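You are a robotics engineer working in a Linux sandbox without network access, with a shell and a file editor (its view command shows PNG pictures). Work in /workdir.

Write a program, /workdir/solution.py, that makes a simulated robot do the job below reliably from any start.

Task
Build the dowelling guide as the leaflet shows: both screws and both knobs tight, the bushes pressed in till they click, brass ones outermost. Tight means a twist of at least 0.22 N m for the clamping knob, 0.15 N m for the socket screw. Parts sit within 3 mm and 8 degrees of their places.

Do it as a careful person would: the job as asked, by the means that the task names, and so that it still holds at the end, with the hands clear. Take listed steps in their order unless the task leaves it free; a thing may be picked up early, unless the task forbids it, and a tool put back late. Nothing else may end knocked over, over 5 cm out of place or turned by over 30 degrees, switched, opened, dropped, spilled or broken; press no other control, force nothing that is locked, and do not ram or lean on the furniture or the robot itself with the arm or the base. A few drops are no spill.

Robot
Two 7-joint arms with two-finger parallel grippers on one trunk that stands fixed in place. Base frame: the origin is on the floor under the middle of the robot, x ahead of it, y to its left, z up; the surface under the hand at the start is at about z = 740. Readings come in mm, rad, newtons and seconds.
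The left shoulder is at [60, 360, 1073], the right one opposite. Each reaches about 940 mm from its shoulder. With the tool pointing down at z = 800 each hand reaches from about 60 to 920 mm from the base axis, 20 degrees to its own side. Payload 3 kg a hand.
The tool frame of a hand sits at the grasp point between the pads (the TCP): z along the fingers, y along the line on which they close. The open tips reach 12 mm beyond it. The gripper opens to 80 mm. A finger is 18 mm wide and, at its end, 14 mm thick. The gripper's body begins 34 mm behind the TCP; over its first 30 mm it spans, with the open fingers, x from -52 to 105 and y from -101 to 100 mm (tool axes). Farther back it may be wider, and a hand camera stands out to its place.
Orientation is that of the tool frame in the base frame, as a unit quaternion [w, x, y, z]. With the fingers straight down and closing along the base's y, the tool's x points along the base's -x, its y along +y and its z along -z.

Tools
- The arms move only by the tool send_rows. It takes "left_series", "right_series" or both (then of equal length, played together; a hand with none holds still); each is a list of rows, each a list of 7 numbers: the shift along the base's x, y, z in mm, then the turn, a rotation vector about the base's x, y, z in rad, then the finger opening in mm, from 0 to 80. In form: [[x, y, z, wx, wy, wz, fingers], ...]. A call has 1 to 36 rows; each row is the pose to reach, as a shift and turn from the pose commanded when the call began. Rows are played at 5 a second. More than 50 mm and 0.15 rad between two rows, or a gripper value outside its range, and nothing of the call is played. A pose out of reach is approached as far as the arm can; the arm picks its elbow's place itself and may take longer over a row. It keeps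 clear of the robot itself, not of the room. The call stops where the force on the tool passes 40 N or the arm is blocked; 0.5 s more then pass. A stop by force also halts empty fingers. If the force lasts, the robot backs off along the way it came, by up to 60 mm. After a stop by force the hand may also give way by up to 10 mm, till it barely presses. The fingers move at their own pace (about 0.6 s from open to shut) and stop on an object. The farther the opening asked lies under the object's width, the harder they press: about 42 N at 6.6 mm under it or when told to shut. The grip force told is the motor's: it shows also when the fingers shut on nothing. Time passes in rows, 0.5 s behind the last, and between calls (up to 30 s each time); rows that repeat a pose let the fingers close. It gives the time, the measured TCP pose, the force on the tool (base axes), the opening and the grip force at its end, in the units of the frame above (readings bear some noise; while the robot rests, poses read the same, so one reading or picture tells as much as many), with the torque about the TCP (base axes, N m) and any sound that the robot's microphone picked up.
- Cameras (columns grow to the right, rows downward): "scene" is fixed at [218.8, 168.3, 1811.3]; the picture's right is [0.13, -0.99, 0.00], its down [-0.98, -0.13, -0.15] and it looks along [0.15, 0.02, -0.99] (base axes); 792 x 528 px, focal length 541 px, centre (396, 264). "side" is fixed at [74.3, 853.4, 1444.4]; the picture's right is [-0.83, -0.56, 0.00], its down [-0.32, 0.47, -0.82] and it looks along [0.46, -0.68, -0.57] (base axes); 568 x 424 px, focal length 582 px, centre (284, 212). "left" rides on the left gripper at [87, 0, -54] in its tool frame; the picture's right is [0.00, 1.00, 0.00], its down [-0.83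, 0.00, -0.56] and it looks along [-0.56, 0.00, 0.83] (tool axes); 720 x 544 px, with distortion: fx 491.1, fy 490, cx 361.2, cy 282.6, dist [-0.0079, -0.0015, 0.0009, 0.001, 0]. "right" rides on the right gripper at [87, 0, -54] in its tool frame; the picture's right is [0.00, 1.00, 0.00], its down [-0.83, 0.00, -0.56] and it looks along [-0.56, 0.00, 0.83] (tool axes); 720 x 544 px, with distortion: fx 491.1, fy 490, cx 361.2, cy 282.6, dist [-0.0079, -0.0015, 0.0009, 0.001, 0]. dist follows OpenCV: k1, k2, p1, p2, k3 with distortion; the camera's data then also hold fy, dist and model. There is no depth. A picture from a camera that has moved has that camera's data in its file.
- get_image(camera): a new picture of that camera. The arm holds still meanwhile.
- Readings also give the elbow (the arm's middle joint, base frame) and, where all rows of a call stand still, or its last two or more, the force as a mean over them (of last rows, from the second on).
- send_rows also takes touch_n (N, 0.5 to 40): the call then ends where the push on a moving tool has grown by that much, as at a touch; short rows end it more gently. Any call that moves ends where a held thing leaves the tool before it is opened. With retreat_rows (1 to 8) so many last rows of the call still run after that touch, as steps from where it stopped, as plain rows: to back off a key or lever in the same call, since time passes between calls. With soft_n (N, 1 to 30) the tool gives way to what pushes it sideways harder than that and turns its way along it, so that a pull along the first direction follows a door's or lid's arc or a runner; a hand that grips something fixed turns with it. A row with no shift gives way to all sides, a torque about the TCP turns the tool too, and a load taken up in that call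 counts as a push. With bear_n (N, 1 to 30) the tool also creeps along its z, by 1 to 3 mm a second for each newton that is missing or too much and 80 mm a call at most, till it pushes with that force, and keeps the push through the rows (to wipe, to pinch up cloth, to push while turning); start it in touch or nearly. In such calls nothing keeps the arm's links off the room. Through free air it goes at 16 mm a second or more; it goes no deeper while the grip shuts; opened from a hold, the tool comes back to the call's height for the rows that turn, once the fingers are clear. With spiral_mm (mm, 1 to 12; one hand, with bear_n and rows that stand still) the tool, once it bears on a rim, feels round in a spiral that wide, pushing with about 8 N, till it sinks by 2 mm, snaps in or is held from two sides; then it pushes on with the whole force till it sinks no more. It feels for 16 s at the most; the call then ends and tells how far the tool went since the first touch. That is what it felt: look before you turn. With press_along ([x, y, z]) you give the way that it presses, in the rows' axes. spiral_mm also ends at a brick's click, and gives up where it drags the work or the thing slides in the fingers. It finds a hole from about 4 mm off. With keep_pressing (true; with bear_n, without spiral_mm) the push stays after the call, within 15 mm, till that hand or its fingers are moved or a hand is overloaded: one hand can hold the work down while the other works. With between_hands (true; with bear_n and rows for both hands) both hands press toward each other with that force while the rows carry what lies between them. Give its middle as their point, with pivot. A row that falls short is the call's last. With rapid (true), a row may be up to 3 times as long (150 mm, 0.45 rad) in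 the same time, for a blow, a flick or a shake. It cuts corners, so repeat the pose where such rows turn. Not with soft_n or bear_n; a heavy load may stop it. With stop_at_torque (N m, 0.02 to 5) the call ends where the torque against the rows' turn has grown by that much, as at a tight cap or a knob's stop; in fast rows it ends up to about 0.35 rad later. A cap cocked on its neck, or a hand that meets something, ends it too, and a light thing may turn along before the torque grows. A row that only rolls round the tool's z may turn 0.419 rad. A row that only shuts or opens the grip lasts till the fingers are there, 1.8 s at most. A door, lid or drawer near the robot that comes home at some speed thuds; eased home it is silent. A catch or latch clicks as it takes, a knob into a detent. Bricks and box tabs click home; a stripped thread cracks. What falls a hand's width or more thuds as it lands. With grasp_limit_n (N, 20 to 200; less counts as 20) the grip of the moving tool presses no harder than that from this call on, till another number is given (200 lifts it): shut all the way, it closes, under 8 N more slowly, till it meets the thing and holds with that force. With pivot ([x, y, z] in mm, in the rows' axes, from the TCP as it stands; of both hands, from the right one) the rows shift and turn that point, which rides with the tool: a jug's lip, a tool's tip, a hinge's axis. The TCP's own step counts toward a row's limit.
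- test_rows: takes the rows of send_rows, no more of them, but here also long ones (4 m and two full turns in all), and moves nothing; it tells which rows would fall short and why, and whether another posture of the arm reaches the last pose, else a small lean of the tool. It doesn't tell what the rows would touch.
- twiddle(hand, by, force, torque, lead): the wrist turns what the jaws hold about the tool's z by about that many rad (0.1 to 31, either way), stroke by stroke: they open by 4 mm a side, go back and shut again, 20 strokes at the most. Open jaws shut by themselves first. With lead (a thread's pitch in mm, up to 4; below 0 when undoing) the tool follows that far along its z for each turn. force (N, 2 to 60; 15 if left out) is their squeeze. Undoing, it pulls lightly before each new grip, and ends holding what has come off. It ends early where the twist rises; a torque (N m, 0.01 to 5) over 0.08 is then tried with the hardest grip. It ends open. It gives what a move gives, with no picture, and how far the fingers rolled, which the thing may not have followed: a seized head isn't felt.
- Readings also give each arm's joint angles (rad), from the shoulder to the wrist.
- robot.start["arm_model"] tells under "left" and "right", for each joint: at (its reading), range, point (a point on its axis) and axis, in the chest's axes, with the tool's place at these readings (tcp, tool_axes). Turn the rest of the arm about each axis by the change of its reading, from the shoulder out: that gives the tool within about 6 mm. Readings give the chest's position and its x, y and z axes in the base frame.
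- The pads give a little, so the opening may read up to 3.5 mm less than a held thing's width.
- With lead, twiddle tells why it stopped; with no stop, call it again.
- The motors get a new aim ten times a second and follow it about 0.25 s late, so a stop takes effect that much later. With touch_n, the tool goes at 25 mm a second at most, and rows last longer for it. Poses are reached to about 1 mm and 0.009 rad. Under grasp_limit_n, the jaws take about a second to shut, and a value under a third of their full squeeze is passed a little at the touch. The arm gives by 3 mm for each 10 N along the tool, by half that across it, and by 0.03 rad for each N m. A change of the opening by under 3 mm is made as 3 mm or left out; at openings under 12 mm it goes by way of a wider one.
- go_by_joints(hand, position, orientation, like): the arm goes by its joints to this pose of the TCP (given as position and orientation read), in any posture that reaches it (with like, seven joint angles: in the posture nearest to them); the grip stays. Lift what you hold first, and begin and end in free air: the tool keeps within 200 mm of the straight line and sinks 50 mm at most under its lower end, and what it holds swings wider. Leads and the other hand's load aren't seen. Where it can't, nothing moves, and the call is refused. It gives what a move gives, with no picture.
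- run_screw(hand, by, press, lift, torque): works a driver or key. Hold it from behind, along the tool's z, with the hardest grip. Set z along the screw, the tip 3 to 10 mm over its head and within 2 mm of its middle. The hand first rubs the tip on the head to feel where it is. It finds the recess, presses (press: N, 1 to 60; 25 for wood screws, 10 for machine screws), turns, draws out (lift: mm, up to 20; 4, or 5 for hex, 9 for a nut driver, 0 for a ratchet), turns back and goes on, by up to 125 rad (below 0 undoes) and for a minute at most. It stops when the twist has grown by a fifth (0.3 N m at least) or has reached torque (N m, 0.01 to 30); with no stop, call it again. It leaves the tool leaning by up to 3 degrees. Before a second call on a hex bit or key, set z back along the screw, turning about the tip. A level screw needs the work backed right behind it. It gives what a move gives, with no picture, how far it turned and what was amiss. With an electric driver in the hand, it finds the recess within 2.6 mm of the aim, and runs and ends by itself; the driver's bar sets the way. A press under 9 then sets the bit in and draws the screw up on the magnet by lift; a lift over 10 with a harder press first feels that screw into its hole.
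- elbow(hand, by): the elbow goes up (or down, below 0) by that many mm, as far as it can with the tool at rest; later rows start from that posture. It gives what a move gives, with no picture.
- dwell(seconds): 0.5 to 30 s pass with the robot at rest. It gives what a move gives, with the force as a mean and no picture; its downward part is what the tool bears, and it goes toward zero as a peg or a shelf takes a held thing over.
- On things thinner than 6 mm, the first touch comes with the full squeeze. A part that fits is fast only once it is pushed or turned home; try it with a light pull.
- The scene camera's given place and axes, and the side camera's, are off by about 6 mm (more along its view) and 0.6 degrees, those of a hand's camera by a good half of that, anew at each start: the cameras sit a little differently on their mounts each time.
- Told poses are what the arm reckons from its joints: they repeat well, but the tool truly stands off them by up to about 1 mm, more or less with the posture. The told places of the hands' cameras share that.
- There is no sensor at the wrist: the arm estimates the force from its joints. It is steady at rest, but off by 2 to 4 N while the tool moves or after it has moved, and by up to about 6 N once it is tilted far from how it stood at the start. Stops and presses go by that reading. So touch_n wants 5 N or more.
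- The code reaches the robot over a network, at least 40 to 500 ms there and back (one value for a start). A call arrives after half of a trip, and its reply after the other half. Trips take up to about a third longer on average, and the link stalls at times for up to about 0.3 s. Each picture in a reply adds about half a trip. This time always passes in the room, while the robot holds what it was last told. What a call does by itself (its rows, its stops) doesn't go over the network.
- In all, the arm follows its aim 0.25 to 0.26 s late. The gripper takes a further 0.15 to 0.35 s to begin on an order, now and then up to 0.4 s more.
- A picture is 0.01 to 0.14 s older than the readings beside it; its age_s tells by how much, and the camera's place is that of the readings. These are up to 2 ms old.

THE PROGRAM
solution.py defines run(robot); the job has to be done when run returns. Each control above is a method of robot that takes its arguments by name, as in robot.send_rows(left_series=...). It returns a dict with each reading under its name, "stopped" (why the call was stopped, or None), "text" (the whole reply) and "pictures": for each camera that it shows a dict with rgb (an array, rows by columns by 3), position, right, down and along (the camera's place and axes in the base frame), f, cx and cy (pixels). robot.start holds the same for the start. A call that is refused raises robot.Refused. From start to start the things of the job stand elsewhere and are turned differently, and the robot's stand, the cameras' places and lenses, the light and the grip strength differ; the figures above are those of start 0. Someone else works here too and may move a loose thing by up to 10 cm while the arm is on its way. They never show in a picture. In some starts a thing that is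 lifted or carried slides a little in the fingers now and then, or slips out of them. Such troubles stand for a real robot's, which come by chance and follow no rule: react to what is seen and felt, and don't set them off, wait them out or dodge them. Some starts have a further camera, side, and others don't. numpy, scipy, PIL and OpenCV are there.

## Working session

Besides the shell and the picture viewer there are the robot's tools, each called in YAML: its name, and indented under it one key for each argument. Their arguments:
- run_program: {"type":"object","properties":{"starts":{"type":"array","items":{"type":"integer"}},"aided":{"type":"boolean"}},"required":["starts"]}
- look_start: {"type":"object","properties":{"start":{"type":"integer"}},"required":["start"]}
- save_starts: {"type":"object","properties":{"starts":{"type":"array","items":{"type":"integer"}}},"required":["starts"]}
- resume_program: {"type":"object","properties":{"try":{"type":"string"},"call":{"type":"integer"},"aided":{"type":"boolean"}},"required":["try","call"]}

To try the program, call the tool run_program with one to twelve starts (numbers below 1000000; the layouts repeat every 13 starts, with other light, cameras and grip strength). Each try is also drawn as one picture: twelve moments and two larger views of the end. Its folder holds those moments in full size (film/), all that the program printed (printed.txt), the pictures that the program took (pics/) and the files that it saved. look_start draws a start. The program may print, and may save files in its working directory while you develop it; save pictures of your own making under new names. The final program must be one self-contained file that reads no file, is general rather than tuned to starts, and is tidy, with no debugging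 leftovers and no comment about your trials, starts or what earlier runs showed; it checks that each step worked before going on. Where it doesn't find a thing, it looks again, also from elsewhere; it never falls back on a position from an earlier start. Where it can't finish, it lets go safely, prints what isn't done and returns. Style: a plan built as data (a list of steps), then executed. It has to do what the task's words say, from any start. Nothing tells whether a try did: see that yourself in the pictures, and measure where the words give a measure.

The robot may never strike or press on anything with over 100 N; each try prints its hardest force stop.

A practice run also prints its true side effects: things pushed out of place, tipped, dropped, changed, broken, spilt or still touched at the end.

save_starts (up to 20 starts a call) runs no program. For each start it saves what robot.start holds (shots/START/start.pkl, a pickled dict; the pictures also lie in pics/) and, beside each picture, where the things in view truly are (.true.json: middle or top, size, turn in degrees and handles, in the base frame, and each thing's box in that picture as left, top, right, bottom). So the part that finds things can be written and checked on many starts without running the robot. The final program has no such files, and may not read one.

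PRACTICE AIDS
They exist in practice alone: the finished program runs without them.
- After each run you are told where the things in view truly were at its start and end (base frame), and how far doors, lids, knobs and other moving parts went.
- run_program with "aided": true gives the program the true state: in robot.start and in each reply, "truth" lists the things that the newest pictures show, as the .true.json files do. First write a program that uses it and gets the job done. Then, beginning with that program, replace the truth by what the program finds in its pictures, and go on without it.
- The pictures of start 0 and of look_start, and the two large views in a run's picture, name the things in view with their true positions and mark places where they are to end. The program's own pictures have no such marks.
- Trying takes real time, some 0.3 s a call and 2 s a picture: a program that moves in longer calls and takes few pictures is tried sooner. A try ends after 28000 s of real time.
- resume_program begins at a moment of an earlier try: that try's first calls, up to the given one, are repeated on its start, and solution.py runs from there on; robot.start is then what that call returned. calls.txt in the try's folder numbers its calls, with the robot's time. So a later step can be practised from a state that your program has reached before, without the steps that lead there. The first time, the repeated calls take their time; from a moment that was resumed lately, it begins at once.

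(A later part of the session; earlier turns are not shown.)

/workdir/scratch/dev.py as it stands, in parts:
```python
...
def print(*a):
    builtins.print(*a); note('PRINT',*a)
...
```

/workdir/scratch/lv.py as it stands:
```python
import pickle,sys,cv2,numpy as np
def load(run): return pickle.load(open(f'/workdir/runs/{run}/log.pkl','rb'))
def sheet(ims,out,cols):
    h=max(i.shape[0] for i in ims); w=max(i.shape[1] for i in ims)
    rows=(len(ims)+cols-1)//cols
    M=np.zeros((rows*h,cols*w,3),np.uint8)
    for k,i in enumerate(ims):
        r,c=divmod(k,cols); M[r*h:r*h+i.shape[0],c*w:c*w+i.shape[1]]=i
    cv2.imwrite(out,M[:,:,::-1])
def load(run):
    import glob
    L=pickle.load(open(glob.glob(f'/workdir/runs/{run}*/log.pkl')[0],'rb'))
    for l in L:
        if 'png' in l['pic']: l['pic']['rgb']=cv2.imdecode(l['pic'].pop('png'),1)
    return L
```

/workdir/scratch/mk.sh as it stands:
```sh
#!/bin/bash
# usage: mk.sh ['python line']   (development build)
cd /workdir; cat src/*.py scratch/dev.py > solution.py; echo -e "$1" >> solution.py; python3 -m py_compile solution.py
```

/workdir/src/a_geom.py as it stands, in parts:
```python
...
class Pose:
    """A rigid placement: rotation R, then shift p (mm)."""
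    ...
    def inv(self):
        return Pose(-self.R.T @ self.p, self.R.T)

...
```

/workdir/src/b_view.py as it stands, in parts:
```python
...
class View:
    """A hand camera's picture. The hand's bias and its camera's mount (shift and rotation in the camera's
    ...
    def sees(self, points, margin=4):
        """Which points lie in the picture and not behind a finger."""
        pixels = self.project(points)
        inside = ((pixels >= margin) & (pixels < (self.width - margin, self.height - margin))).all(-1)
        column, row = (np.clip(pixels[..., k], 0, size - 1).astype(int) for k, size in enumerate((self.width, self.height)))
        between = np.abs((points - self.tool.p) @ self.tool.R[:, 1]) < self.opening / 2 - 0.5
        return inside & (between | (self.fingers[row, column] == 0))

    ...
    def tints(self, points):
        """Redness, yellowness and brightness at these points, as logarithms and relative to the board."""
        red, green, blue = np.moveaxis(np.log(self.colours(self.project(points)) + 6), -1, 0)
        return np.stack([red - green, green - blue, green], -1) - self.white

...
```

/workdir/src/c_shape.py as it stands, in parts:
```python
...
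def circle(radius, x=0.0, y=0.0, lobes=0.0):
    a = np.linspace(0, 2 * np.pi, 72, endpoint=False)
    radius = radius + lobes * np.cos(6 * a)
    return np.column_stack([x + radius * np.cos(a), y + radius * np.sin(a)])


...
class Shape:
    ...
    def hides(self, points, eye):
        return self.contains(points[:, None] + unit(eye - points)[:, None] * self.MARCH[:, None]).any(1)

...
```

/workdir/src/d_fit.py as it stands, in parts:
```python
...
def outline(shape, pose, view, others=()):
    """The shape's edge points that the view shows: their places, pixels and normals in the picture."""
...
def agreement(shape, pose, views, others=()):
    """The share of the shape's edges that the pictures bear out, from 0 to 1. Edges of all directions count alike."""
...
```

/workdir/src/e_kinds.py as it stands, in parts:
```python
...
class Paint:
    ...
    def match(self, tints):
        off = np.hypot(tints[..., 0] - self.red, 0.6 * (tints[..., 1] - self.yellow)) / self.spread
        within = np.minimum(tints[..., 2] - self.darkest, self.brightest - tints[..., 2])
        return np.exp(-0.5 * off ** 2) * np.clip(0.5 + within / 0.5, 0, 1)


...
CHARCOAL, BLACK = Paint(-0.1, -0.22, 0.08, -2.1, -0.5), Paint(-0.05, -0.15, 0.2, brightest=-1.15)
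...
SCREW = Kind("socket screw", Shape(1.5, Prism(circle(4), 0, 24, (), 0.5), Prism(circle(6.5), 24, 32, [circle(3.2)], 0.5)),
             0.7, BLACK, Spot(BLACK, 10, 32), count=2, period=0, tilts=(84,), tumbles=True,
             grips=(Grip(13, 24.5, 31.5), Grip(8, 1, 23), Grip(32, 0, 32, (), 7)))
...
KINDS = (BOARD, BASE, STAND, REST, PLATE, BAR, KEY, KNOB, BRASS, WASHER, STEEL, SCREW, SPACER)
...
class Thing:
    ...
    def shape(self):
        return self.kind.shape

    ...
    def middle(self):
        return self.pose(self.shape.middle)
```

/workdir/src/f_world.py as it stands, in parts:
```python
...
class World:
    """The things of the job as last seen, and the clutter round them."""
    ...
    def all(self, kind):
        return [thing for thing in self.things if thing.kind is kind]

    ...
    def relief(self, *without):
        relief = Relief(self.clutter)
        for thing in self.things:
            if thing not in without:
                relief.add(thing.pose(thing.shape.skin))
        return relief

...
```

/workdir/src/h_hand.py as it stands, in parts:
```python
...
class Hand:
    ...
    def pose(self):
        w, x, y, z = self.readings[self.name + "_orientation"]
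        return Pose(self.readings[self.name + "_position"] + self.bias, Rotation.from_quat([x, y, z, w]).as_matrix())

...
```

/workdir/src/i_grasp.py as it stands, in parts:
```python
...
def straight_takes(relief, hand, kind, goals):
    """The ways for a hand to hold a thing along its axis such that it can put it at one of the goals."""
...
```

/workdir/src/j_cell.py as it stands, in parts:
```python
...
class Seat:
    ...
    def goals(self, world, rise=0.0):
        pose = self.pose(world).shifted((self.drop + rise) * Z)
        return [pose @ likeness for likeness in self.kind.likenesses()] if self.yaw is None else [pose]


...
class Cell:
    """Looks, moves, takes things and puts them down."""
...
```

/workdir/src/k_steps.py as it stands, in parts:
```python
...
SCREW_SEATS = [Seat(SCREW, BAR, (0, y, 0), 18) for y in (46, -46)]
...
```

```bash
cd /workdir; cat src/k_steps.py; cat scratch/v1.py
```

```text
# ---------------------------------------------------------------- the steps of the job

def misfit(thing, seat, world):
    """How far a thing is from sitting in the seat, as a share of what is allowed."""
    goal = nearest_turn([pose.shifted(-seat.drop * Z) for pose in seat.goals(world)], thing.pose)
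    off = thing.middle - goal(thing.shape.middle)
    turned = abs(wrap(thing.pose.yaw - goal.yaw)) if seat.kind in (BAR, PLATE, SPACER) else 0
    tipped = np.radians(angle(thing.pose.axis, goal.axis)) * thing.shape.radius
    return max(np.hypot(*off[:2]) / 1.8, abs(off[2]) / seat.play, tipped / (3.5 if seat.kind is KEY else 1.8), turned / 5)


def occupant(cell, seat):
    """The thing that is in the seat, or nearest to it."""
    place = seat.pose(cell.world)(seat.kind.shape.middle)
    return min(cell.world.all(seat.kind), key=lambda thing: np.linalg.norm(thing.middle - place))


def confirm(cell, hand, thing, seat):
    """See that a thing just let go sits in the seat."""
    world, view = cell.world, hand.look()
    cell.refit(world.the(STAND if seat.anchor is STAND else BASE), [view])
    thing.pose = nearest_turn([pose.shifted(-seat.drop * Z) for pose in seat.goals(world)], thing.pose)
    if not (cell.refit(thing, [view]) and misfit(thing, seat, world) < 0.75):
        if not (cell.inspect(thing) and misfit(thing, seat, world) < 1):
            raise Trouble(f"the {seat.kind.name} does not sit in its place")
    if seat.kind is not KEY:
        thing.seated = True
        if thing.pose.tilt > 90:
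            thing.pose = thing.pose @ Pose(2 * thing.shape.middle, turn(Y, 180))
        middle = seat.pose(world)(thing.shape.middle)
        thing.pose = Pose((*thing.middle[:2], middle[2] - thing.shape.middle[2]), turn(Z, thing.pose.yaw))


def mount(cell, seat):
    """Fetch a part and set it in its seat."""
    hand = cell.fetch(seat)
    thing = hand.load
    cell.let_go(hand, cell.lower(hand, seat))
    confirm(cell, hand, thing, seat)


def drive(cell, seat):
    """Run a screw down with the hex key till it is tight."""
    screw = occupant(cell, seat)
    for _ in range(5):
        head = cell.world.the(BAR).pose.inv()(screw.pose(32 * Z))
        socket = Seat(KEY, BAR, (*seat.place[:2], head[2]), 0, lean=3)
        hand = cell.fetch(socket)
        cell.aim_at(hand, socket, 6)
        reply = hand.call("run_screw", hand=hand.name, by=45, press=10, lift=5, torque=SCREW_TORQUE)
        hand.go((hand.pose.shifted(25 * Z), 6))
        view = hand.look()
        cell.refit(cell.world.the(BASE), [view])
        cell.refit(cell.world.the(BAR), [view])
        foot = seat.pose(cell.world)
        screw.pose = fit(SCREW.shape, foot.shifted(-3 * Z), [view], (0.02, 0.02, 5, 0.01, 0.01, 0.01), (12, 8, 5, 3, 2),
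                         cell.world.beside(screw))
        if "twist has grown" in reply["text"] and screw.pose.p[2] < foot.p[2] - 4.5:
            return
    raise Trouble("the screw does not go tight")


def put_key_back(cell):
    mount(cell, cell.key_seat)


def tighten(cell, seat):
    """Spin a knob down its stud, stroke by stroke, then turn it tight while pressing the base to the board."""
    knob = occupant(cell, seat)
    hand = min(cell.hands, key=lambda hand: np.linalg.norm(knob.middle - hand.shoulder))
    cell.travel(hand, Pose(knob.pose.p + 65 * Z, upright(hand.mid_yaw(knob.middle) + 118)), 50)
    view = hand.look()
    if not (cell.refit(cell.world.the(BASE), [view]) and cell.refit(knob, [view])):
        raise Trouble("the knob is no longer where it was")
    first = hand.mid_yaw(knob.middle) + 118
    first += wrap(knob.pose.yaw - first, 60)
    place = np.r_[seat.pose(cell.world).p[:2], knob.pose.p[2] + 25.5]
    hand.go((Pose(place + 28 * Z, upright(first)), 8))
    if hand.feel(Pose(place, upright(first))):
        raise Trouble("the fingers met something on their way to the knob")

    def roll(start, end, sink, count, **options):
        return hand.play([Pose(place - sink * t * Z, upright(start + t * (end - start)))
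                          for t in np.minimum(np.arange(1, count + 2) / count, 1)], **options)

    def grip():
        hand.fingers(0)
        if not 34 < hand.width < 42:
            hand.fingers(50)
            raise Trouble("the fingers missed the knob")

    for _ in range(12):
        grip()
        stop = roll(first, first - 240, PITCH * 2 / 3, 11, stop_at_torque=0.2)
        turned = first - hand.yaw(hand.pose)
        place = place - PITCH * turned / 360 * Z
        knob.pose = Pose(knob.pose.p - PITCH * turned / 360 * Z, turn(Z, hand.yaw(hand.pose)))
        hand.fingers(50)
        if stop:
            break
        roll(first - 240, first, 0, 11)
    else:
        raise Trouble("the knob does not go down its stud")
    last = hand.yaw(hand.pose)
    if turned > 150:
        roll(last, last + 120, 0, 6)
    grip()
    hand.play([hand.pose.shifted(-3.5 * Z)] * 2)
    twists = []
    while len(twists) < 25 and not (len(twists) >= 2 and min(twists[-2:]) > KNOB_TORQUE - 0.08 and np.mean(twists[-2:]) > KNOB_TORQUE):
        hand.play([hand.pose.turned(turn(Z, -4))] * 3)
        twists.append(hand.twist)
    knob.pose = Pose(knob.pose.p, turn(Z, hand.yaw(hand.pose)))
    hand.play([hand.pose.turned(turn(Z, 1)).shifted(3 * Z)] * 2)
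    cell.let_go(hand, 50)
    view = hand.look()
    cell.refit(cell.world.the(BASE), [view])
    foot = cell.world.the(BASE).pose((*seat.place[:2], 60))
    knob.pose = fit(KNOB.shape, Pose(foot + Z, knob.pose.R), [view], (0.02, 0.02, 5, 0.01, 0.01, 10), (12, 8, 5, 3, 2))
    if len(twists) >= 25 or knob.pose.p[2] > foot[2] + 1.5:
        raise Trouble("the knob does not go tight")


def press_in(cell, seat):
    """Set a bush in its hole and press it home, first in the grip, then with the finger tips."""
    hand = cell.fetch(seat)
    bush, heard = hand.load, hand.clicks
    opening = cell.lower(hand, seat)
    if hand.clicks == heard:
        hand.play(hand.between(hand.pose, hand.pose.shifted(-16 * Z), 2), touch_n=28)
    cell.let_go(hand, opening)
    for step in (2, 5, 8):
        if hand.clicks == heard:
            top = seat.pose(cell.world)((0, 0, 20 + TIP))
            tool = putting(cell.relief(bush), hand, [Pose(top, upright(yaw)) for yaw in range(0, 360, 15)], Pose(), 0, 1).tool
            cell.travel(hand, tool.shifted(12 * Z), 0)
            hand.feel(tool.shifted(-3 * Z))
            hand.play(hand.between(hand.pose, hand.pose.shifted(-24 * Z), step))
            hand.go((tool.shifted(45 * Z), 10))
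    confirm(cell, hand, bush, replace(seat, play=1.2))
    if hand.clicks == heard:
        print(f"The {seat.kind.name} sits flush, but no click was heard.")


def look_round(cell):
    """Set up the cameras and find the things."""
    if cell.centre is None:
        cell.calibrate()
    cell.survey()
    key = cell.world.the(STAND).pose.inv() @ cell.world.the(KEY).pose
    cell.key_seat = Seat(KEY, STAND, (0, 65, 2), 20, lean=3, yaw=key.yaw)


def recover(cell):
    """Free the hands and see anew where everything is."""
    for hand in cell.hands:
        if hand.load and hand.load.kind is KEY:
            put_key_back(cell)
        elif hand.load:
            cell.set_aside(hand)
    cell.park()
    cell.survey()


# ---------------------------------------------------------------- the plan

PITCH, SCREW_TORQUE, KNOB_TORQUE = 1.25, 0.45, 0.42    # mm a turn; N m, with a margin over the 0.15 and 0.22 asked

SCREW_SEATS = [Seat(SCREW, BAR, (0, y, 0), 18) for y in (46, -46)]
KNOB_SEATS = [Seat(KNOB, BASE, (-20, y, 67.5), 4.5, play=2.5) for y in (86, -86)]

PLAN = [
    ("find the base and the parts", look_round),
    ("lay the stop bar in the recess", mount, Seat(BAR, BASE, (28, 0, 23), 3, play=1.6)),
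    *[("set a socket screw in the bar", mount, seat) for seat in SCREW_SEATS],
    *[("tighten a socket screw", drive, seat) for seat in SCREW_SEATS],
    ("put the hex key back in its stand", put_key_back),
    *[("put a spacer on its stud", mount, Seat(SPACER, BASE, (-20, y, 26), 46)) for y in (86, -86)],
    ("put the guide plate on the studs", mount, Seat(PLATE, BASE, (-20, 0, 48), 14)),
    *[("put a washer on its stud", mount, Seat(WASHER, BASE, (-20, y, 58), 11, drop=3)) for y in (86, -86)],
    *[step for seat in KNOB_SEATS for step in (("set a knob on its stud", mount, seat), ("tighten a knob", tighten, seat))],
    *[(f"press a {kind.name} in", press_in, Seat(kind, PLATE, (0, y, 0), 10, play=4))
      for kind, y in ((BRASS, 54), (STEEL, 18), (STEEL, -18), (BRASS, -54))],
    ("take the hands away", Cell.park),
]


def attempt(cell, title, action, *arguments):
    """Carry out one step, and again from a fresh look if it goes wrong. Tells whether it is done."""
    cell.shunned = []
    for again in range(5):
        try:
            if again and action is not look_round:
                recover(cell)
            action(cell, *arguments)
            return True
        except Trouble as trouble:
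            print(f"{title}: {trouble}")
    return False


def run(robot):
    cell = Cell(robot)
    for done, step in enumerate(PLAN):
        if not attempt(cell, *step):
            print("Not done: " + "; ".join(title for title, *_ in PLAN[done:]))
            return
    print("The dowelling guide is built.")
import sys,glob,time; sys.path.insert(0,'/workdir/scratch')
from lv import *
import cv2; cv2.setNumThreads(1)
for f in sorted(glob.glob('/workdir/src/[a-i]_*.py')): exec(compile(open(f).read(),f,'exec'))
from types import SimpleNamespace as NS
np.set_printoptions(suppress=True,linewidth=200,precision=2)
def draw(v,shape,pose,s=3,pad=15,size=None,others=()):
    P,uv,_=outline(shape,pose,v,others)
    if len(P)<2: return np.zeros((10,10,3),np.uint8)
    lo=np.maximum(uv.min(0).astype(int)-pad,0); hi=np.minimum(uv.max(0).astype(int)+pad,(v.width,v.height))
    if (hi<=lo+2).any(): return np.zeros((10,10,3),np.uint8)
    if size: s=size/max(hi-lo)
    im=cv2.resize(v.rgb[lo[1]:hi[1],lo[0]:hi[0]],None,fx=s,fy=s,interpolation=cv2.INTER_CUBIC)
    for q in ((uv-lo+0.5)*s-0.5): cv2.circle(im,(int(round(q[0]*16)),int(round(q[1]*16))),10,(0,255,0),-1,cv2.LINE_AA,4)
    return im
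def load(run):
    g=glob.glob(f'/workdir/runs/{run}/log.pkl') or glob.glob(f'/workdir/runs/{run}*/log.pkl')
    L=pickle.load(open(g[0],'rb'))
    for l in L:
        if 'png' in l['pic']: l['pic']['rgb']=cv2.imdecode(l['pic'].pop('png'),1)
    return L
def mkview(l,mount=np.zeros(6),bias=np.zeros(3),white=np.array([.11,.23,5.2])):
    v=View(l['pic'],NS(width=l['st'][l['cam']+'_grip_width'],mount=mount,bias=bias,white=white)); v.cam=l['cam']; v.tag=l['tag']; return v
def truths(L):
    T={}
    for l in L:
        for t in l['truth'] or []: T[(t['name'],tuple(np.round(np.array(t['centre'])/8)))]=t
    return list(T.values())
RUN={k:(f'015_start{k}' if k in(1,2,3,10) else f'016_start{k}') for k in range(13)}
C={0:(382,115),1:(432,65),2:(482,-85),3:(382,115),4:(0,0),5:(432,65),6:(432,-35),7:(432,65),8:(482,-85),9:(482,-35),10:(432,15),11:(382,65),12:(482,-85)}
def oldsurvey(k):
    M=pickle.load(open('/workdir/scratch/mounts.pkl','rb')); L=load(RUN[k]); cal={}
    for h in('left','right'):
        V=[mkview(l,M[k,h],white=np.zeros(3)) for l in L if l['cam']==h and l['tag']=='calib']
        p=fit(PLATE.shape,Pose([*C[k],752]),V,(20,20,.01,.01,.01,5),(10,6,4,3,2))
        ring=p(np.array([(x,y,0) for x in(-45,-35,35) for y in range(-100,101,10)]))
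        cal[h]=(p,np.median(np.vstack([v.tints(ring[v.sees(ring)]) for v in V]),0))
    mid=(cal['left'][0].p+cal['right'][0].p)/2
    V=[mkview(l,M[k,l['cam']],mid-cal[l['cam']][0].p,cal[l['cam']][1]) for l in L if l['tag'] in('far','near')]
    return L,list(zip(V[::2],V[1::2]))
NAMES={'work board':'board','base':'guide base','stand':'stand','washer rest':'rest','guide plate':'blue','stop bar':'stop bar','hex key':'hex key','knob':'knob','socket screw':'socket screw','washer':'wide washer','brass bush':'brass','steel bush':'steel','spacer':'spacer'}
```

```bash
cd /workdir; ls runs | tail -5; ls runs/019_start0; tail -3 runs/019_start0/calls.txt; scratch/mk.sh 'RESUME="/workdir/runs/019_start0/state2.pkl"; UNTIL=7'
```

```text
016_start8
016_start9
017_start0
018_start0
019_start0
calls.txt
film
film.png
log.pkl
pics
printed.txt
solution.py
state1.pkl
state2.pkl
trace.txt
96 191.9 s send_rows
97 193.5 s send_rows
98 193.6 s get_image
```

View /workdir/start0/pics/000_scene.png

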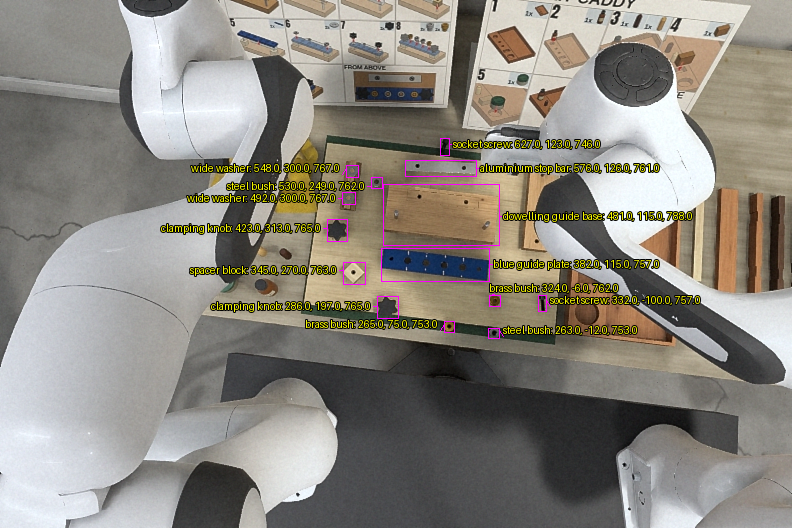

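resume_program:
  try: "019_start0"
  call: 98
  aided: true

```text
start 0: the program ran to its end; ended at 910 s after 326 calls; force stops 0; side effects: none; picture: runs/020_start0/film.png
truly, at the start (base frame, mm): dowelling guide base middle [481.0, 115.0, 788.0], turned -90.0 degrees; aluminium stop bar middle [576.0, 126.0, 761.0], turned -86.0 degrees; blue guide plate middle [382.0, 115.0, 757.0], turned -90.0 degrees; spacer block middle [345.0, 270.0, 763.0], turned -128.0 degrees; wide washer middle [492.0, 300.0, 767.0], turned -90.0 degrees; spacer block middle [620.0, -22.0, 754.0], turned 90.0 degrees; wide washer middle [548.0, 300.0, 767.0], turned -90.0 degrees; clamping knob middle [423.0, 313.0, 765.0], turned 9.0 degrees; socket screw middle [627.0, 123.0, 746.0], turned 168.0 degrees; clamping knob middle [286.0, 197.0, 765.0], turned -164.0 degrees; socket screw middle [332.0, -100.0, 757.0], turned -105.0 degrees; brass bush middle [265.0, 75.0, 753.0], turned -3.0 degrees; steel bush middle [263.0, -12.0, 753.0], turned 12.0 degrees; steel bush middle [530.0, 249.0, 762.0], turned 71.0 degrees; brass bush middle [324.0, -6.0, 762.0], turned -56.0 degrees; t-handle hex key middle [582.0, -75.0, 810.0], turned -90.0 degrees
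truly, at the end (base frame, mm): dowelling guide base middle [481.0, 115.0, 788.0], turned -90.0 degrees; aluminium stop bar middle [509.0, 115.0, 784.0], turned 90.0 degrees; blue guide plate middle [382.0, 115.0, 757.0], turned -90.0 degrees; spacer block middle [345.0, 270.0, 763.0], turned -128.0 degrees; wide washer middle [492.0, 300.0, 767.0], turned -90.0 degrees; spacer block middle [620.0, -22.0, 754.0], turned 90.0 degrees; wide washer middle [548.0, 300.0, 767.0], turned -90.0 degrees; clamping knob middle [423.0, 313.0, 765.0], turned 9.0 degrees; socket screw middle [627.0, 123.0, 746.0], turned 168.0 degrees; clamping knob middle [286.0, 197.0, 765.0], turned -164.0 degrees; socket screw middle [357.0, -67.0, 757.0], turned 77.0 degrees; brass bush middle [265.0, 75.0, 753.0], turned -3.0 degrees; steel bush middle [263.0, -12.0, 753.0], turned 12.0 degrees; steel bush middle [530.0, 249.0, 762.0], turned 71.0 degrees; brass bush middle [324.0, -6.0, 762.0], turned -55.0 degrees; forked post middle [330.0, -461.0, 750.0], turned 0.0 degrees
set a socket screw in the bar: the socket screw is no longer where it was
set a socket screw in the bar: not to be found: work board, base, stand, washer rest, hex key, brass bush, washer, steel bush, socket screw, spacer
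set a socket screw in the bar: not to be found: work board, base, stand, brass bush, washer, steel bush, socket screw
set a socket screw in the bar: not to be found: socket screw
set a socket screw in the bar: not to be found: base, socket screw, spacer
Not done: set a socket screw in the bar; set a socket screw in the bar; tighten a socket screw; tighten a socket screw; put the hex key back in its stand; put a spacer on its stud; put a spacer on its stud; put the guide plate on the studs; put a washer on its stud; put a washer on its stud; set a knob on its stud; tighten a knob; set a knob on its stud; tighten a knob; press a brass bush in; press a steel bush in; press a steel bush in; press a brass bush in; take the hands away
calls 424 sim 909.6 real 1573 cpu 852
```

```bash
cd /workdir; grep -v "send l\|pic .* survey" runs/020_start0/trace.txt | cut -c1-240 | head -120
```

```text
STEP 2 set a socket screw in the bar call 99 t 194.8 real 1
plan_pick NONE moved [0. 0. 0.]  cpu 4.1
plan_pick cost 82.7 right p[344.6 -98.  765.9] lean 3 yaw 12 held[-9.1  0.  29.2] psi 83 w 13 o 25 moved [0. 0. 0.]  cpu 3.9
   #101 212.9 send r 26  p[328.5, -102.1, 868.4] F[-0.2, -1.6, 0.0] T-0.04 w29.8 
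   #102 pic 0 right close_views
   #103 214.4 send r 3  p[328.4, -102.1, 900.8] F[0.7, -2.8, 0.8] T-0.06 w29.8 
   #104 218.6 send r 18  p[333.2, -96.8, 868.1] F[-1.0, -0.6, -0.2] T-0.11 w29.8 
   #105 pic 1 right close_views
   #106 221.9 send r 12  p[336.8, -100.9, 868.5] F[-1.5, -0.5, -0.1] T0.0 w29.8 
   #107 pic 2 right close_views
inspect True socket screw [ 331.7 -100.2  756.3] yaw 25.3 tilt 80.2 err[-0.3 -0.2 -0.7] yaw -105.0 tilt 82 moved [-0.8  0.2  0.6] [1.01] cpu 0.5
plan_pick NONE moved [0. 0. 0.]  cpu 2.8
plan_pick cost 81.2 right p[343.  -98.2 766.5] lean 3 yaw 12 held[-8.1  0.  29.1] psi 83 w 13 o 25 moved [0. 0. 0.]  cpu 3.5
   #108 230.8 send r 8  p[341.8, -101.2, 808.4] F[0.5, 0.0, 1.0] T-0.11 w24.8 
   #109 pic 3 right pick
refit True socket screw [ 331.8 -100.3  756.3] yaw 25.9 tilt 80.6 err[-0.2 -0.3 -0.7] yaw -105.0 tilt 82 moved [ 0.1 -0.  -0. ] [0.74, 0.74] cpu 0.0
   #110 232.3 send r 3  p[342.6, -100.7, 796.9] F[0.8, 0.1, 0.9] T-0.03 w24.8 
   #111 234.5 send r 8 {'touch_n': 7} p[343.4, -98.9, 766.2] F[-0.5, -1.0, -0.4] T-0.16 w24.8 
   #112 235.6 send r 1  p[343.3, -98.9, 766.2] F[-0.5, -1.1, -0.4] T-0.14 w12.0 
   #113 237.6 send r 7  p[343.3, -99.0, 816.3] F[-0.1, -2.1, 1.0] T-0.04 w11.8 
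   #114 pic 4 right pick
refit_load socket screw [ 331.8 -100.5  807.2] yaw 26.0 tilt 81.9 err[-0.2  0.5 -0.8] yaw -105.0 tilt 82 grasp [11.8 -0.3  8.8] rot 83.5  [0.98] cpu 0.0
plan_put NONE   cpu 0.0
   #115 246.2 send r 36  p[343.7, -69.0, 811.4] F[-0.1, 0.4, 0.3] T-0.07 w11.8 
   #116 247.4 send r 3  p[344.5, -69.9, 789.5] F[0.2, -1.2, 0.4] T-0.02 w11.8 
   #117 249.4 send r 7 {'touch_n': 7} p[344.8, -70.0, 765.6] F[0.2, -1.4, 0.2] T-0.07 w11.8 ["stopped in row 7 (right hand): the force on the tool changed by as much as was asked; the commanded pose now lies on the row's line, as far along 
   #118 250.4 send r 2 {'touch_n': 7} p[344.7, -70.0, 765.6] F[-0.5, -1.4, -0.1] T-0.02 w11.8 ["stopped in row 2 (right hand): the force on the tool changed by as much as was asked; the commanded pose now lies on the row's line, as far alon
   #119 251.6 send r 1  p[344.8, -70.0, 765.6] F[-0.4, -1.5, 0.0] T-0.02 w25.0 
   #120 253.2 send r 5  p[344.6, -70.2, 810.8] F[-0.4, 0.2, -0.7] T-0.09 w25.0 
set_aside    cpu 0.2
plan_pick NONE moved [0. 0. 0.]  cpu 2.8
plan_pick cost 79.4 left p[344.1 -68.8 765.4] lean 1 yaw -165 held[-7.1  0.  28.9] psi 83 w 13 o 25 moved [0. 0. 0.]  cpu 2.7
   #121 260.2 send r 4  p[344.7, -69.8, 867.6] F[-0.4, -0.8, -0.9] T-0.19 w25.0 
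   #122 261.5 send r 3  p[351.5, -67.6, 870.0] F[0.8, -1.5, -1.5] T-0.05 w29.9 
   #123 pic 5 right close_views
   #124 262.8 send r 2  p[352.1, -67.6, 892.3] F[-0.2, -1.4, -0.1] T0.0 w29.9 
   #125 266.4 send r 15  p[355.7, -78.9, 905.6] F[0.6, -1.5, 0.3] T-0.08 w29.9 
   #126 pic 6 right close_views
   #127 270.3 send r 15  p[343.7, -64.4, 906.4] F[-1.3, -1.8, -1.2] T0.01 w29.9 
   #128 pic 7 right close_views
inspect False socket screw [355.8 -65.7 756.9] yaw -164.5 tilt 83.8 err[-1.2  1.3 -0.1] yaw 77.0 tilt 82 moved [0. 0. 0.] [0.55, 0.54, 0.28, 0.54, 0.53, 0.55] cpu 1.2
PRINT set a socket screw in the bar: the socket screw is no longer where it was
   #130 275.4 send r 11  p[360.7, -470.4, 1000.0] F[-0.1, -0.7, -0.6] T-0.06 w29.9 
survey RAISED [0.34, 0.35, 0.35, 0.35, 0.34, 0.29]
PRINT set a socket screw in the bar: not to be found: work board, base, stand, washer rest, hex key, brass bush, washer, steel bush, socket screw, spacer
   #204 441.3 send r 2  p[359.8, -471.1, 999.9] F[-0.2, -2.4, 0.4] T-0.09 w19.8 
survey RAISED [0.26, 0.47, 0.24, 0.92, 0.92, 0.92]
PRINT set a socket screw in the bar: not to be found: work board, base, stand, brass bush, washer, steel bush, socket screw
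   #278 607.6 send r 2  p[359.9, -470.8, 999.9] F[-0.8, -1.5, -0.1] T-0.14 w19.8 
survey RAISED [0.4, 0.27, 0.27, 0.52, 0.44, 0.44]
PRINT set a socket screw in the bar: not to be found: socket screw
   #352 775.5 send r 2  p[360.1, -470.7, 1000.1] F[0.1, -1.5, 0.3] T-0.09 w19.8 
survey RAISED [0.27, 0.26, 0.24, 0.28, 0.39, 0.4]
PRINT set a socket screw in the bar: not to be found: base, socket screw, spacer
PRINT Not done: set a socket screw in the bar; set a socket screw in the bar; tighten a socket screw; tighten a socket screw; put the hex key back in its stand; put a spacer on its stud; put a spacer on its stud; put the guide plate on the 
```

View /workdir/runs/020_start0/film.png

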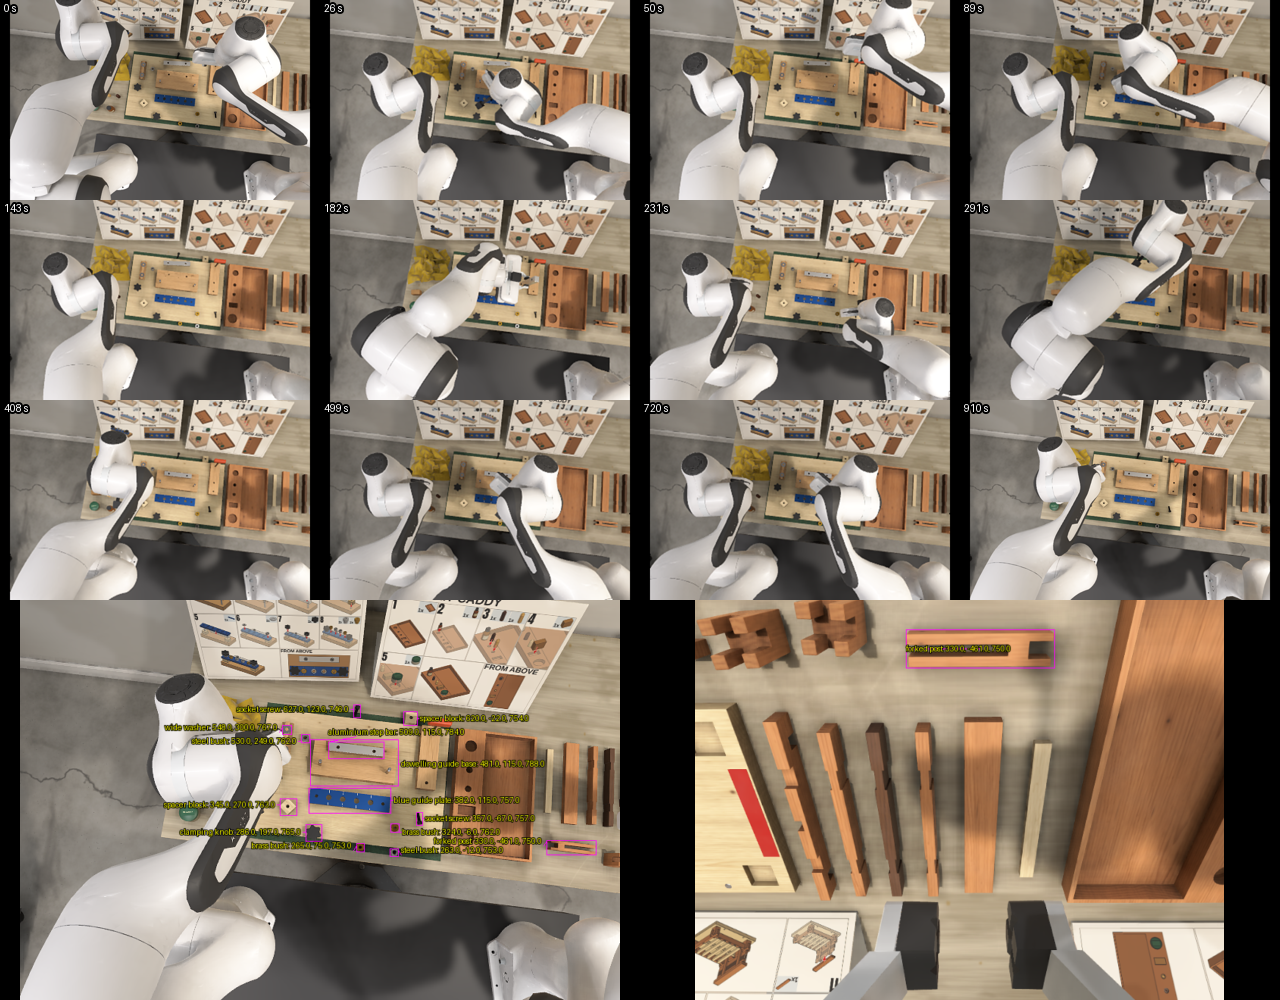

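```bash
cd /workdir; cat scratch/lv.py | head -30; cat > scratch/v2.py <<'E'
import sys,glob,time,pickle; sys.path.insert(0,'/workdir/scratch')
from lv import sheet
import cv2; cv2.setNumThreads(1)
for f in sorted(glob.glob('/workdir/src/[a-z]_*.py')): exec(compile(open(f).read(),f,'exec'))
from types import SimpleNamespace as NS
np.set_printoptions(suppress=True,linewidth=200,precision=2)
KN={k.name:k for k in KINDS}
NAMES={'work board':'board','base':'guide base','stand':'stand','washer rest':'rest','guide plate':'blue','stop bar':'stop bar','hex key':'hex key','knob':'knob','socket screw':'socket screw','washer':'wide washer','brass bush':'brass','steel bush':'steel','spacer':'spacer'}
def draw(v,shape,pose,s=3,pad=15,size=None,others=()):
    P,uv,_=outline(shape,pose,v,others)
    if len(P)<2: return np.zeros((10,10,3),np.uint8)
    lo=np.maximum(uv.min(0).astype(int)-pad,0); hi=np.minimum(uv.max(0).astype(int)+pad,(v.width,v.height))
    if (hi<=lo+2).any(): return np.zeros((10,10,3),np.uint8)
    if size: s=size/max(hi-lo)
    im=cv2.resize(v.rgb[lo[1]:hi[1],lo[0]:hi[0]],None,fx=s,fy=s,interpolation=cv2.INTER_CUBIC)
    for q in ((uv-lo+0.5)*s-0.5): cv2.circle(im,(int(round(q[0]*16)),int(round(q[1]*16))),10,(0,255,0),-1,cv2.LINE_AA,4)
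    return im
def rundir(run): return (glob.glob(f'/workdir/runs/{run}') or glob.glob(f'/workdir/runs/{run}*'))[0]
def load(run):
    f=open(rundir(run)+'/log.pkl','rb'); L=[]
    while True:
        try: L.append(pickle.load(f))
        except Exception: return L
def mkview(l,cal=None):
    pic=dict(l['pic']); pic['rgb']=cv2.imdecode(pic.pop('png'),1); m,b,w=cal or l['cal']
    v=View(pic,NS(width=l['st'][l['cam']+'_grip_width'],mount=m,bias=b,white=w)); v.cam=l['cam']; v.tag=l['tag']; return v
def mkworld(dump,clutter=None):
    w=World(); w.things=[Thing(KN[n],Pose(p,R),s) for n,p,R,s,h in dump]
    if clutter is not None: w.clutter=clutter.astype(np.float32)
    return w
def truths(L):
    T={}
    for l in L:
        for t in l['truth'] or []: T[(t['name'],tuple(np.round(np.array(t['centre'])/8)))]=t
    return list(T.values())
def err(th,T):
    c=[t for t in T if NAMES[th.kind.name] in t['name']]
    if not c: return ''
    t=min(c,key=lambda t:np.linalg.norm(t['centre']-th.middle)); return f"err{(th.middle-t['centre']).round(1)} yaw {t['yaw']} tilt {t['tilt']}"
def say(th,T=()): return f"{th.kind.name:13s} {th.middle.round(1)} yaw {th.pose.yaw:.1f} tilt {th.pose.tilt:.1f} {err(th,T)}"
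def mkcell(run,k):
    S=pickle.load(open(f'{rundir(run)}/state{k}.pkl','rb')); st=pickle.load(open('/workdir/shots/0/start.pkl','rb'))
    cell=Cell(NS(start=st)); cell.world=mkworld(S['world'],S['clutter']); cell.centre=S['centre']; return cell
def save(name,ims,cols=4,size=None):
    h=max(i.shape[0] for i in ims); w=max(i.shape[1] for i in ims); rows=-(-len(ims)//cols)
    out=np.zeros((rows*h,cols*w,3),np.uint8)
    for k,i in enumerate(ims): out[k//cols*h:k//cols*h+i.shape[0],k%cols*w:k%cols*w+i.shape[1]]=i
    if size: out=cv2.resize(out,None,fx=size/out.shape[1],fy=size/out.shape[1],interpolation=cv2.INTER_AREA)
    cv2.imwrite(f'/workdir/scratch/{name}.png',out[...,::-1])
E
cat > scratch/u1.py <<'E'
exec(open('/workdir/scratch/v2.py').read())
L=load('020'); print(len(L))
V=[mkview(l) for l in L[:8]]
ims=[]
for l,v in zip(L[:8],V):
    w=mkworld(l['world']); th=min(w.all(SCREW),key=lambda t:t.middle[0])
    ims.append(draw(v,th.shape,th.pose,size=380))
    pts=th.pose(th.shape.sample); showing=~th.shape.hides(th.shape.sample,th.pose.inv()(v.pose.p))&v.sees(pts)
    t=v.tints(pts[showing]); print(l['tag'],agreement(th.shape,th.pose,[v]),np.median(t,0),BLACK.match(t).mean(),v.white)
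save('o',ims)
save('o2',[mkview(l).rgb for l in L[8:20]],4,1600)
E
python3 scratch/u1.py
```

```text
import pickle,sys,cv2,numpy as np
def load(run): return pickle.load(open(f'/workdir/runs/{run}/log.pkl','rb'))
def sheet(ims,out,cols):
    h=max(i.shape[0] for i in ims); w=max(i.shape[1] for i in ims)
    rows=(len(ims)+cols-1)//cols
    M=np.zeros((rows*h,cols*w,3),np.uint8)
    for k,i in enumerate(ims):
        r,c=divmod(k,cols); M[r*h:r*h+i.shape[0],c*w:c*w+i.shape[1]]=i
    cv2.imwrite(out,M[:,:,::-1])
def load(run):
    import glob
    L=pickle.load(open(glob.glob(f'/workdir/runs/{run}*/log.pkl')[0],'rb'))
    for l in L:
        if 'png' in l['pic']: l['pic']['rgb']=cv2.imdecode(l['pic'].pop('png'),1)
    return L
152
close_views 0.35851448175455003 [ 0.01 -0.03 -1.19] 0.45607222520485885 [0.11 0.23 5.05]
close_views 0.21706061086555947 [-0.01 -0.06 -0.99] 0.3827108430423101 [0.11 0.23 5.05]
close_views 0.5938241127384988 [-0.01 -0.04 -1.14] 0.43490619665082836 [0.11 0.23 5.05]
pick 0.6545657964258605 [ 0.02 -0.02 -0.99] 0.28043236584685594 [0.11 0.23 5.05]
pick 0.41959457591868055 [ 0.   -0.14 -1.19] 0.4260534228677351 [0.11 0.23 5.05]
close_views 0.24856619829357451 [-0.   -0.03 -0.97] 0.3644975605209549 [0.11 0.23 5.05]
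close_views 0.25335845829607717 [-0.01 -0.04 -0.32] 0.08664801778205236 [0.11 0.23 5.05]
close_views 0.2402053124650034 [ 0.   -0.03 -0.77] 0.16750134491361746 [0.11 0.23 5.05]
```

View /workdir/scratch/o.png

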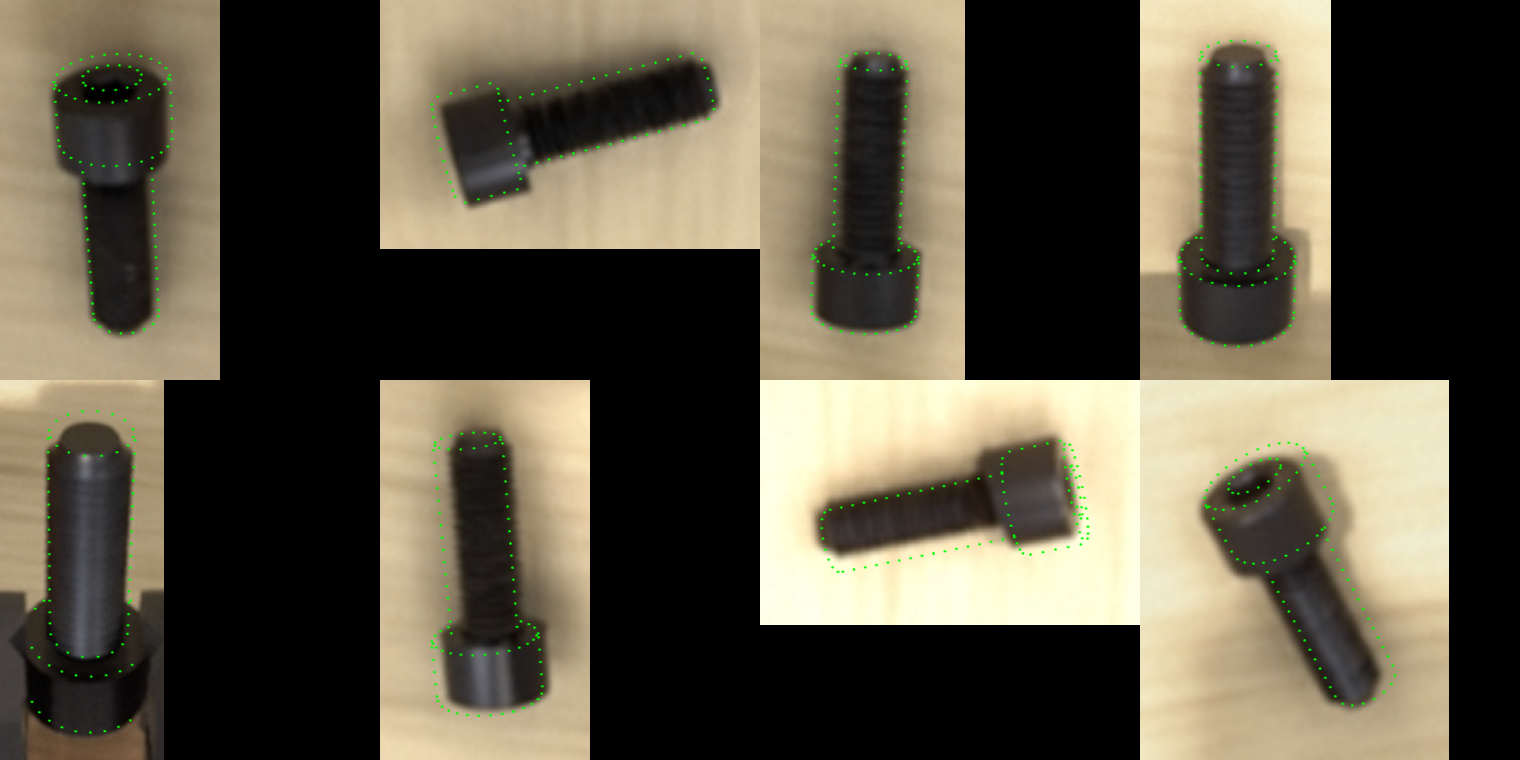

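View /workdir/scratch/o2.png

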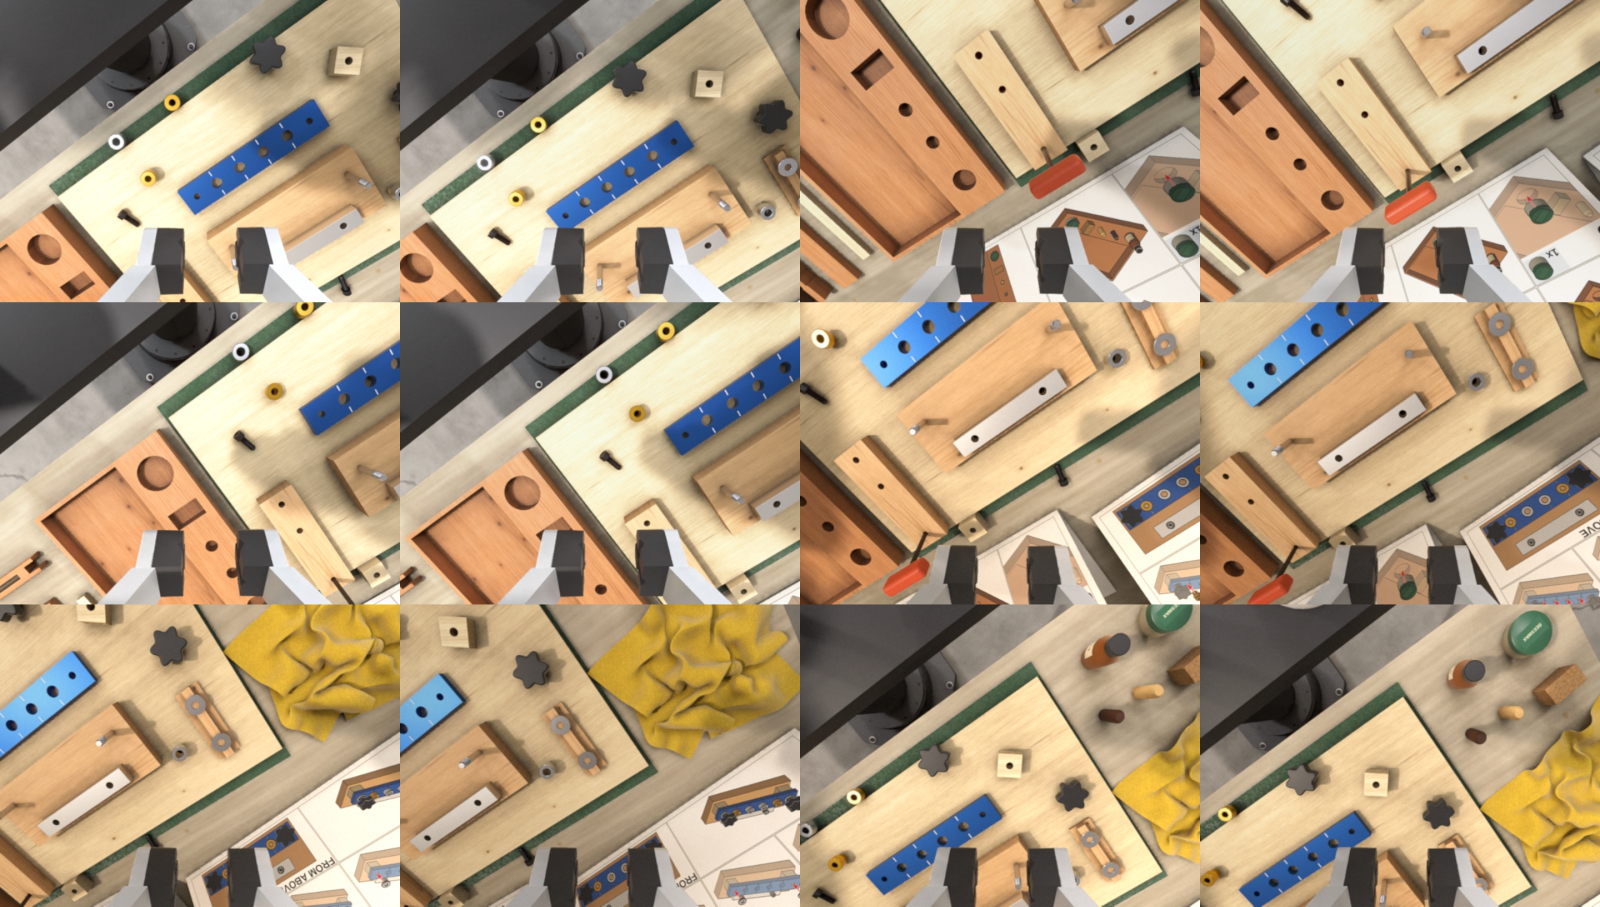

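```bash
cd /workdir; cat > scratch/u2.py <<'E'
exec(open('/workdir/scratch/v2.py').read())
cell=mkcell('019',2); w=cell.world
def relimg(h):
    im=cv2.applyColorMap(np.clip((h-740)*3,0,255).astype(np.uint8),cv2.COLORMAP_TURBO)[...,::-1]
    return im[100:750,200:1150][::-1,::-1]
save('o',[relimg(w.clutter),relimg(w.relief().heights)],1)
seat=SCREW_SEATS[0]
rel=cell.relief(); goals=seat.goals(w,-1.2)
tk=straight_takes(rel,cell.hands[0],SCREW,goals); print(len(tk),[(round(t.cost,1),t.held.p,t.width) for t in tk[:40:6]])
E
python3 scratch/u2.py
```

```text
0 []
```

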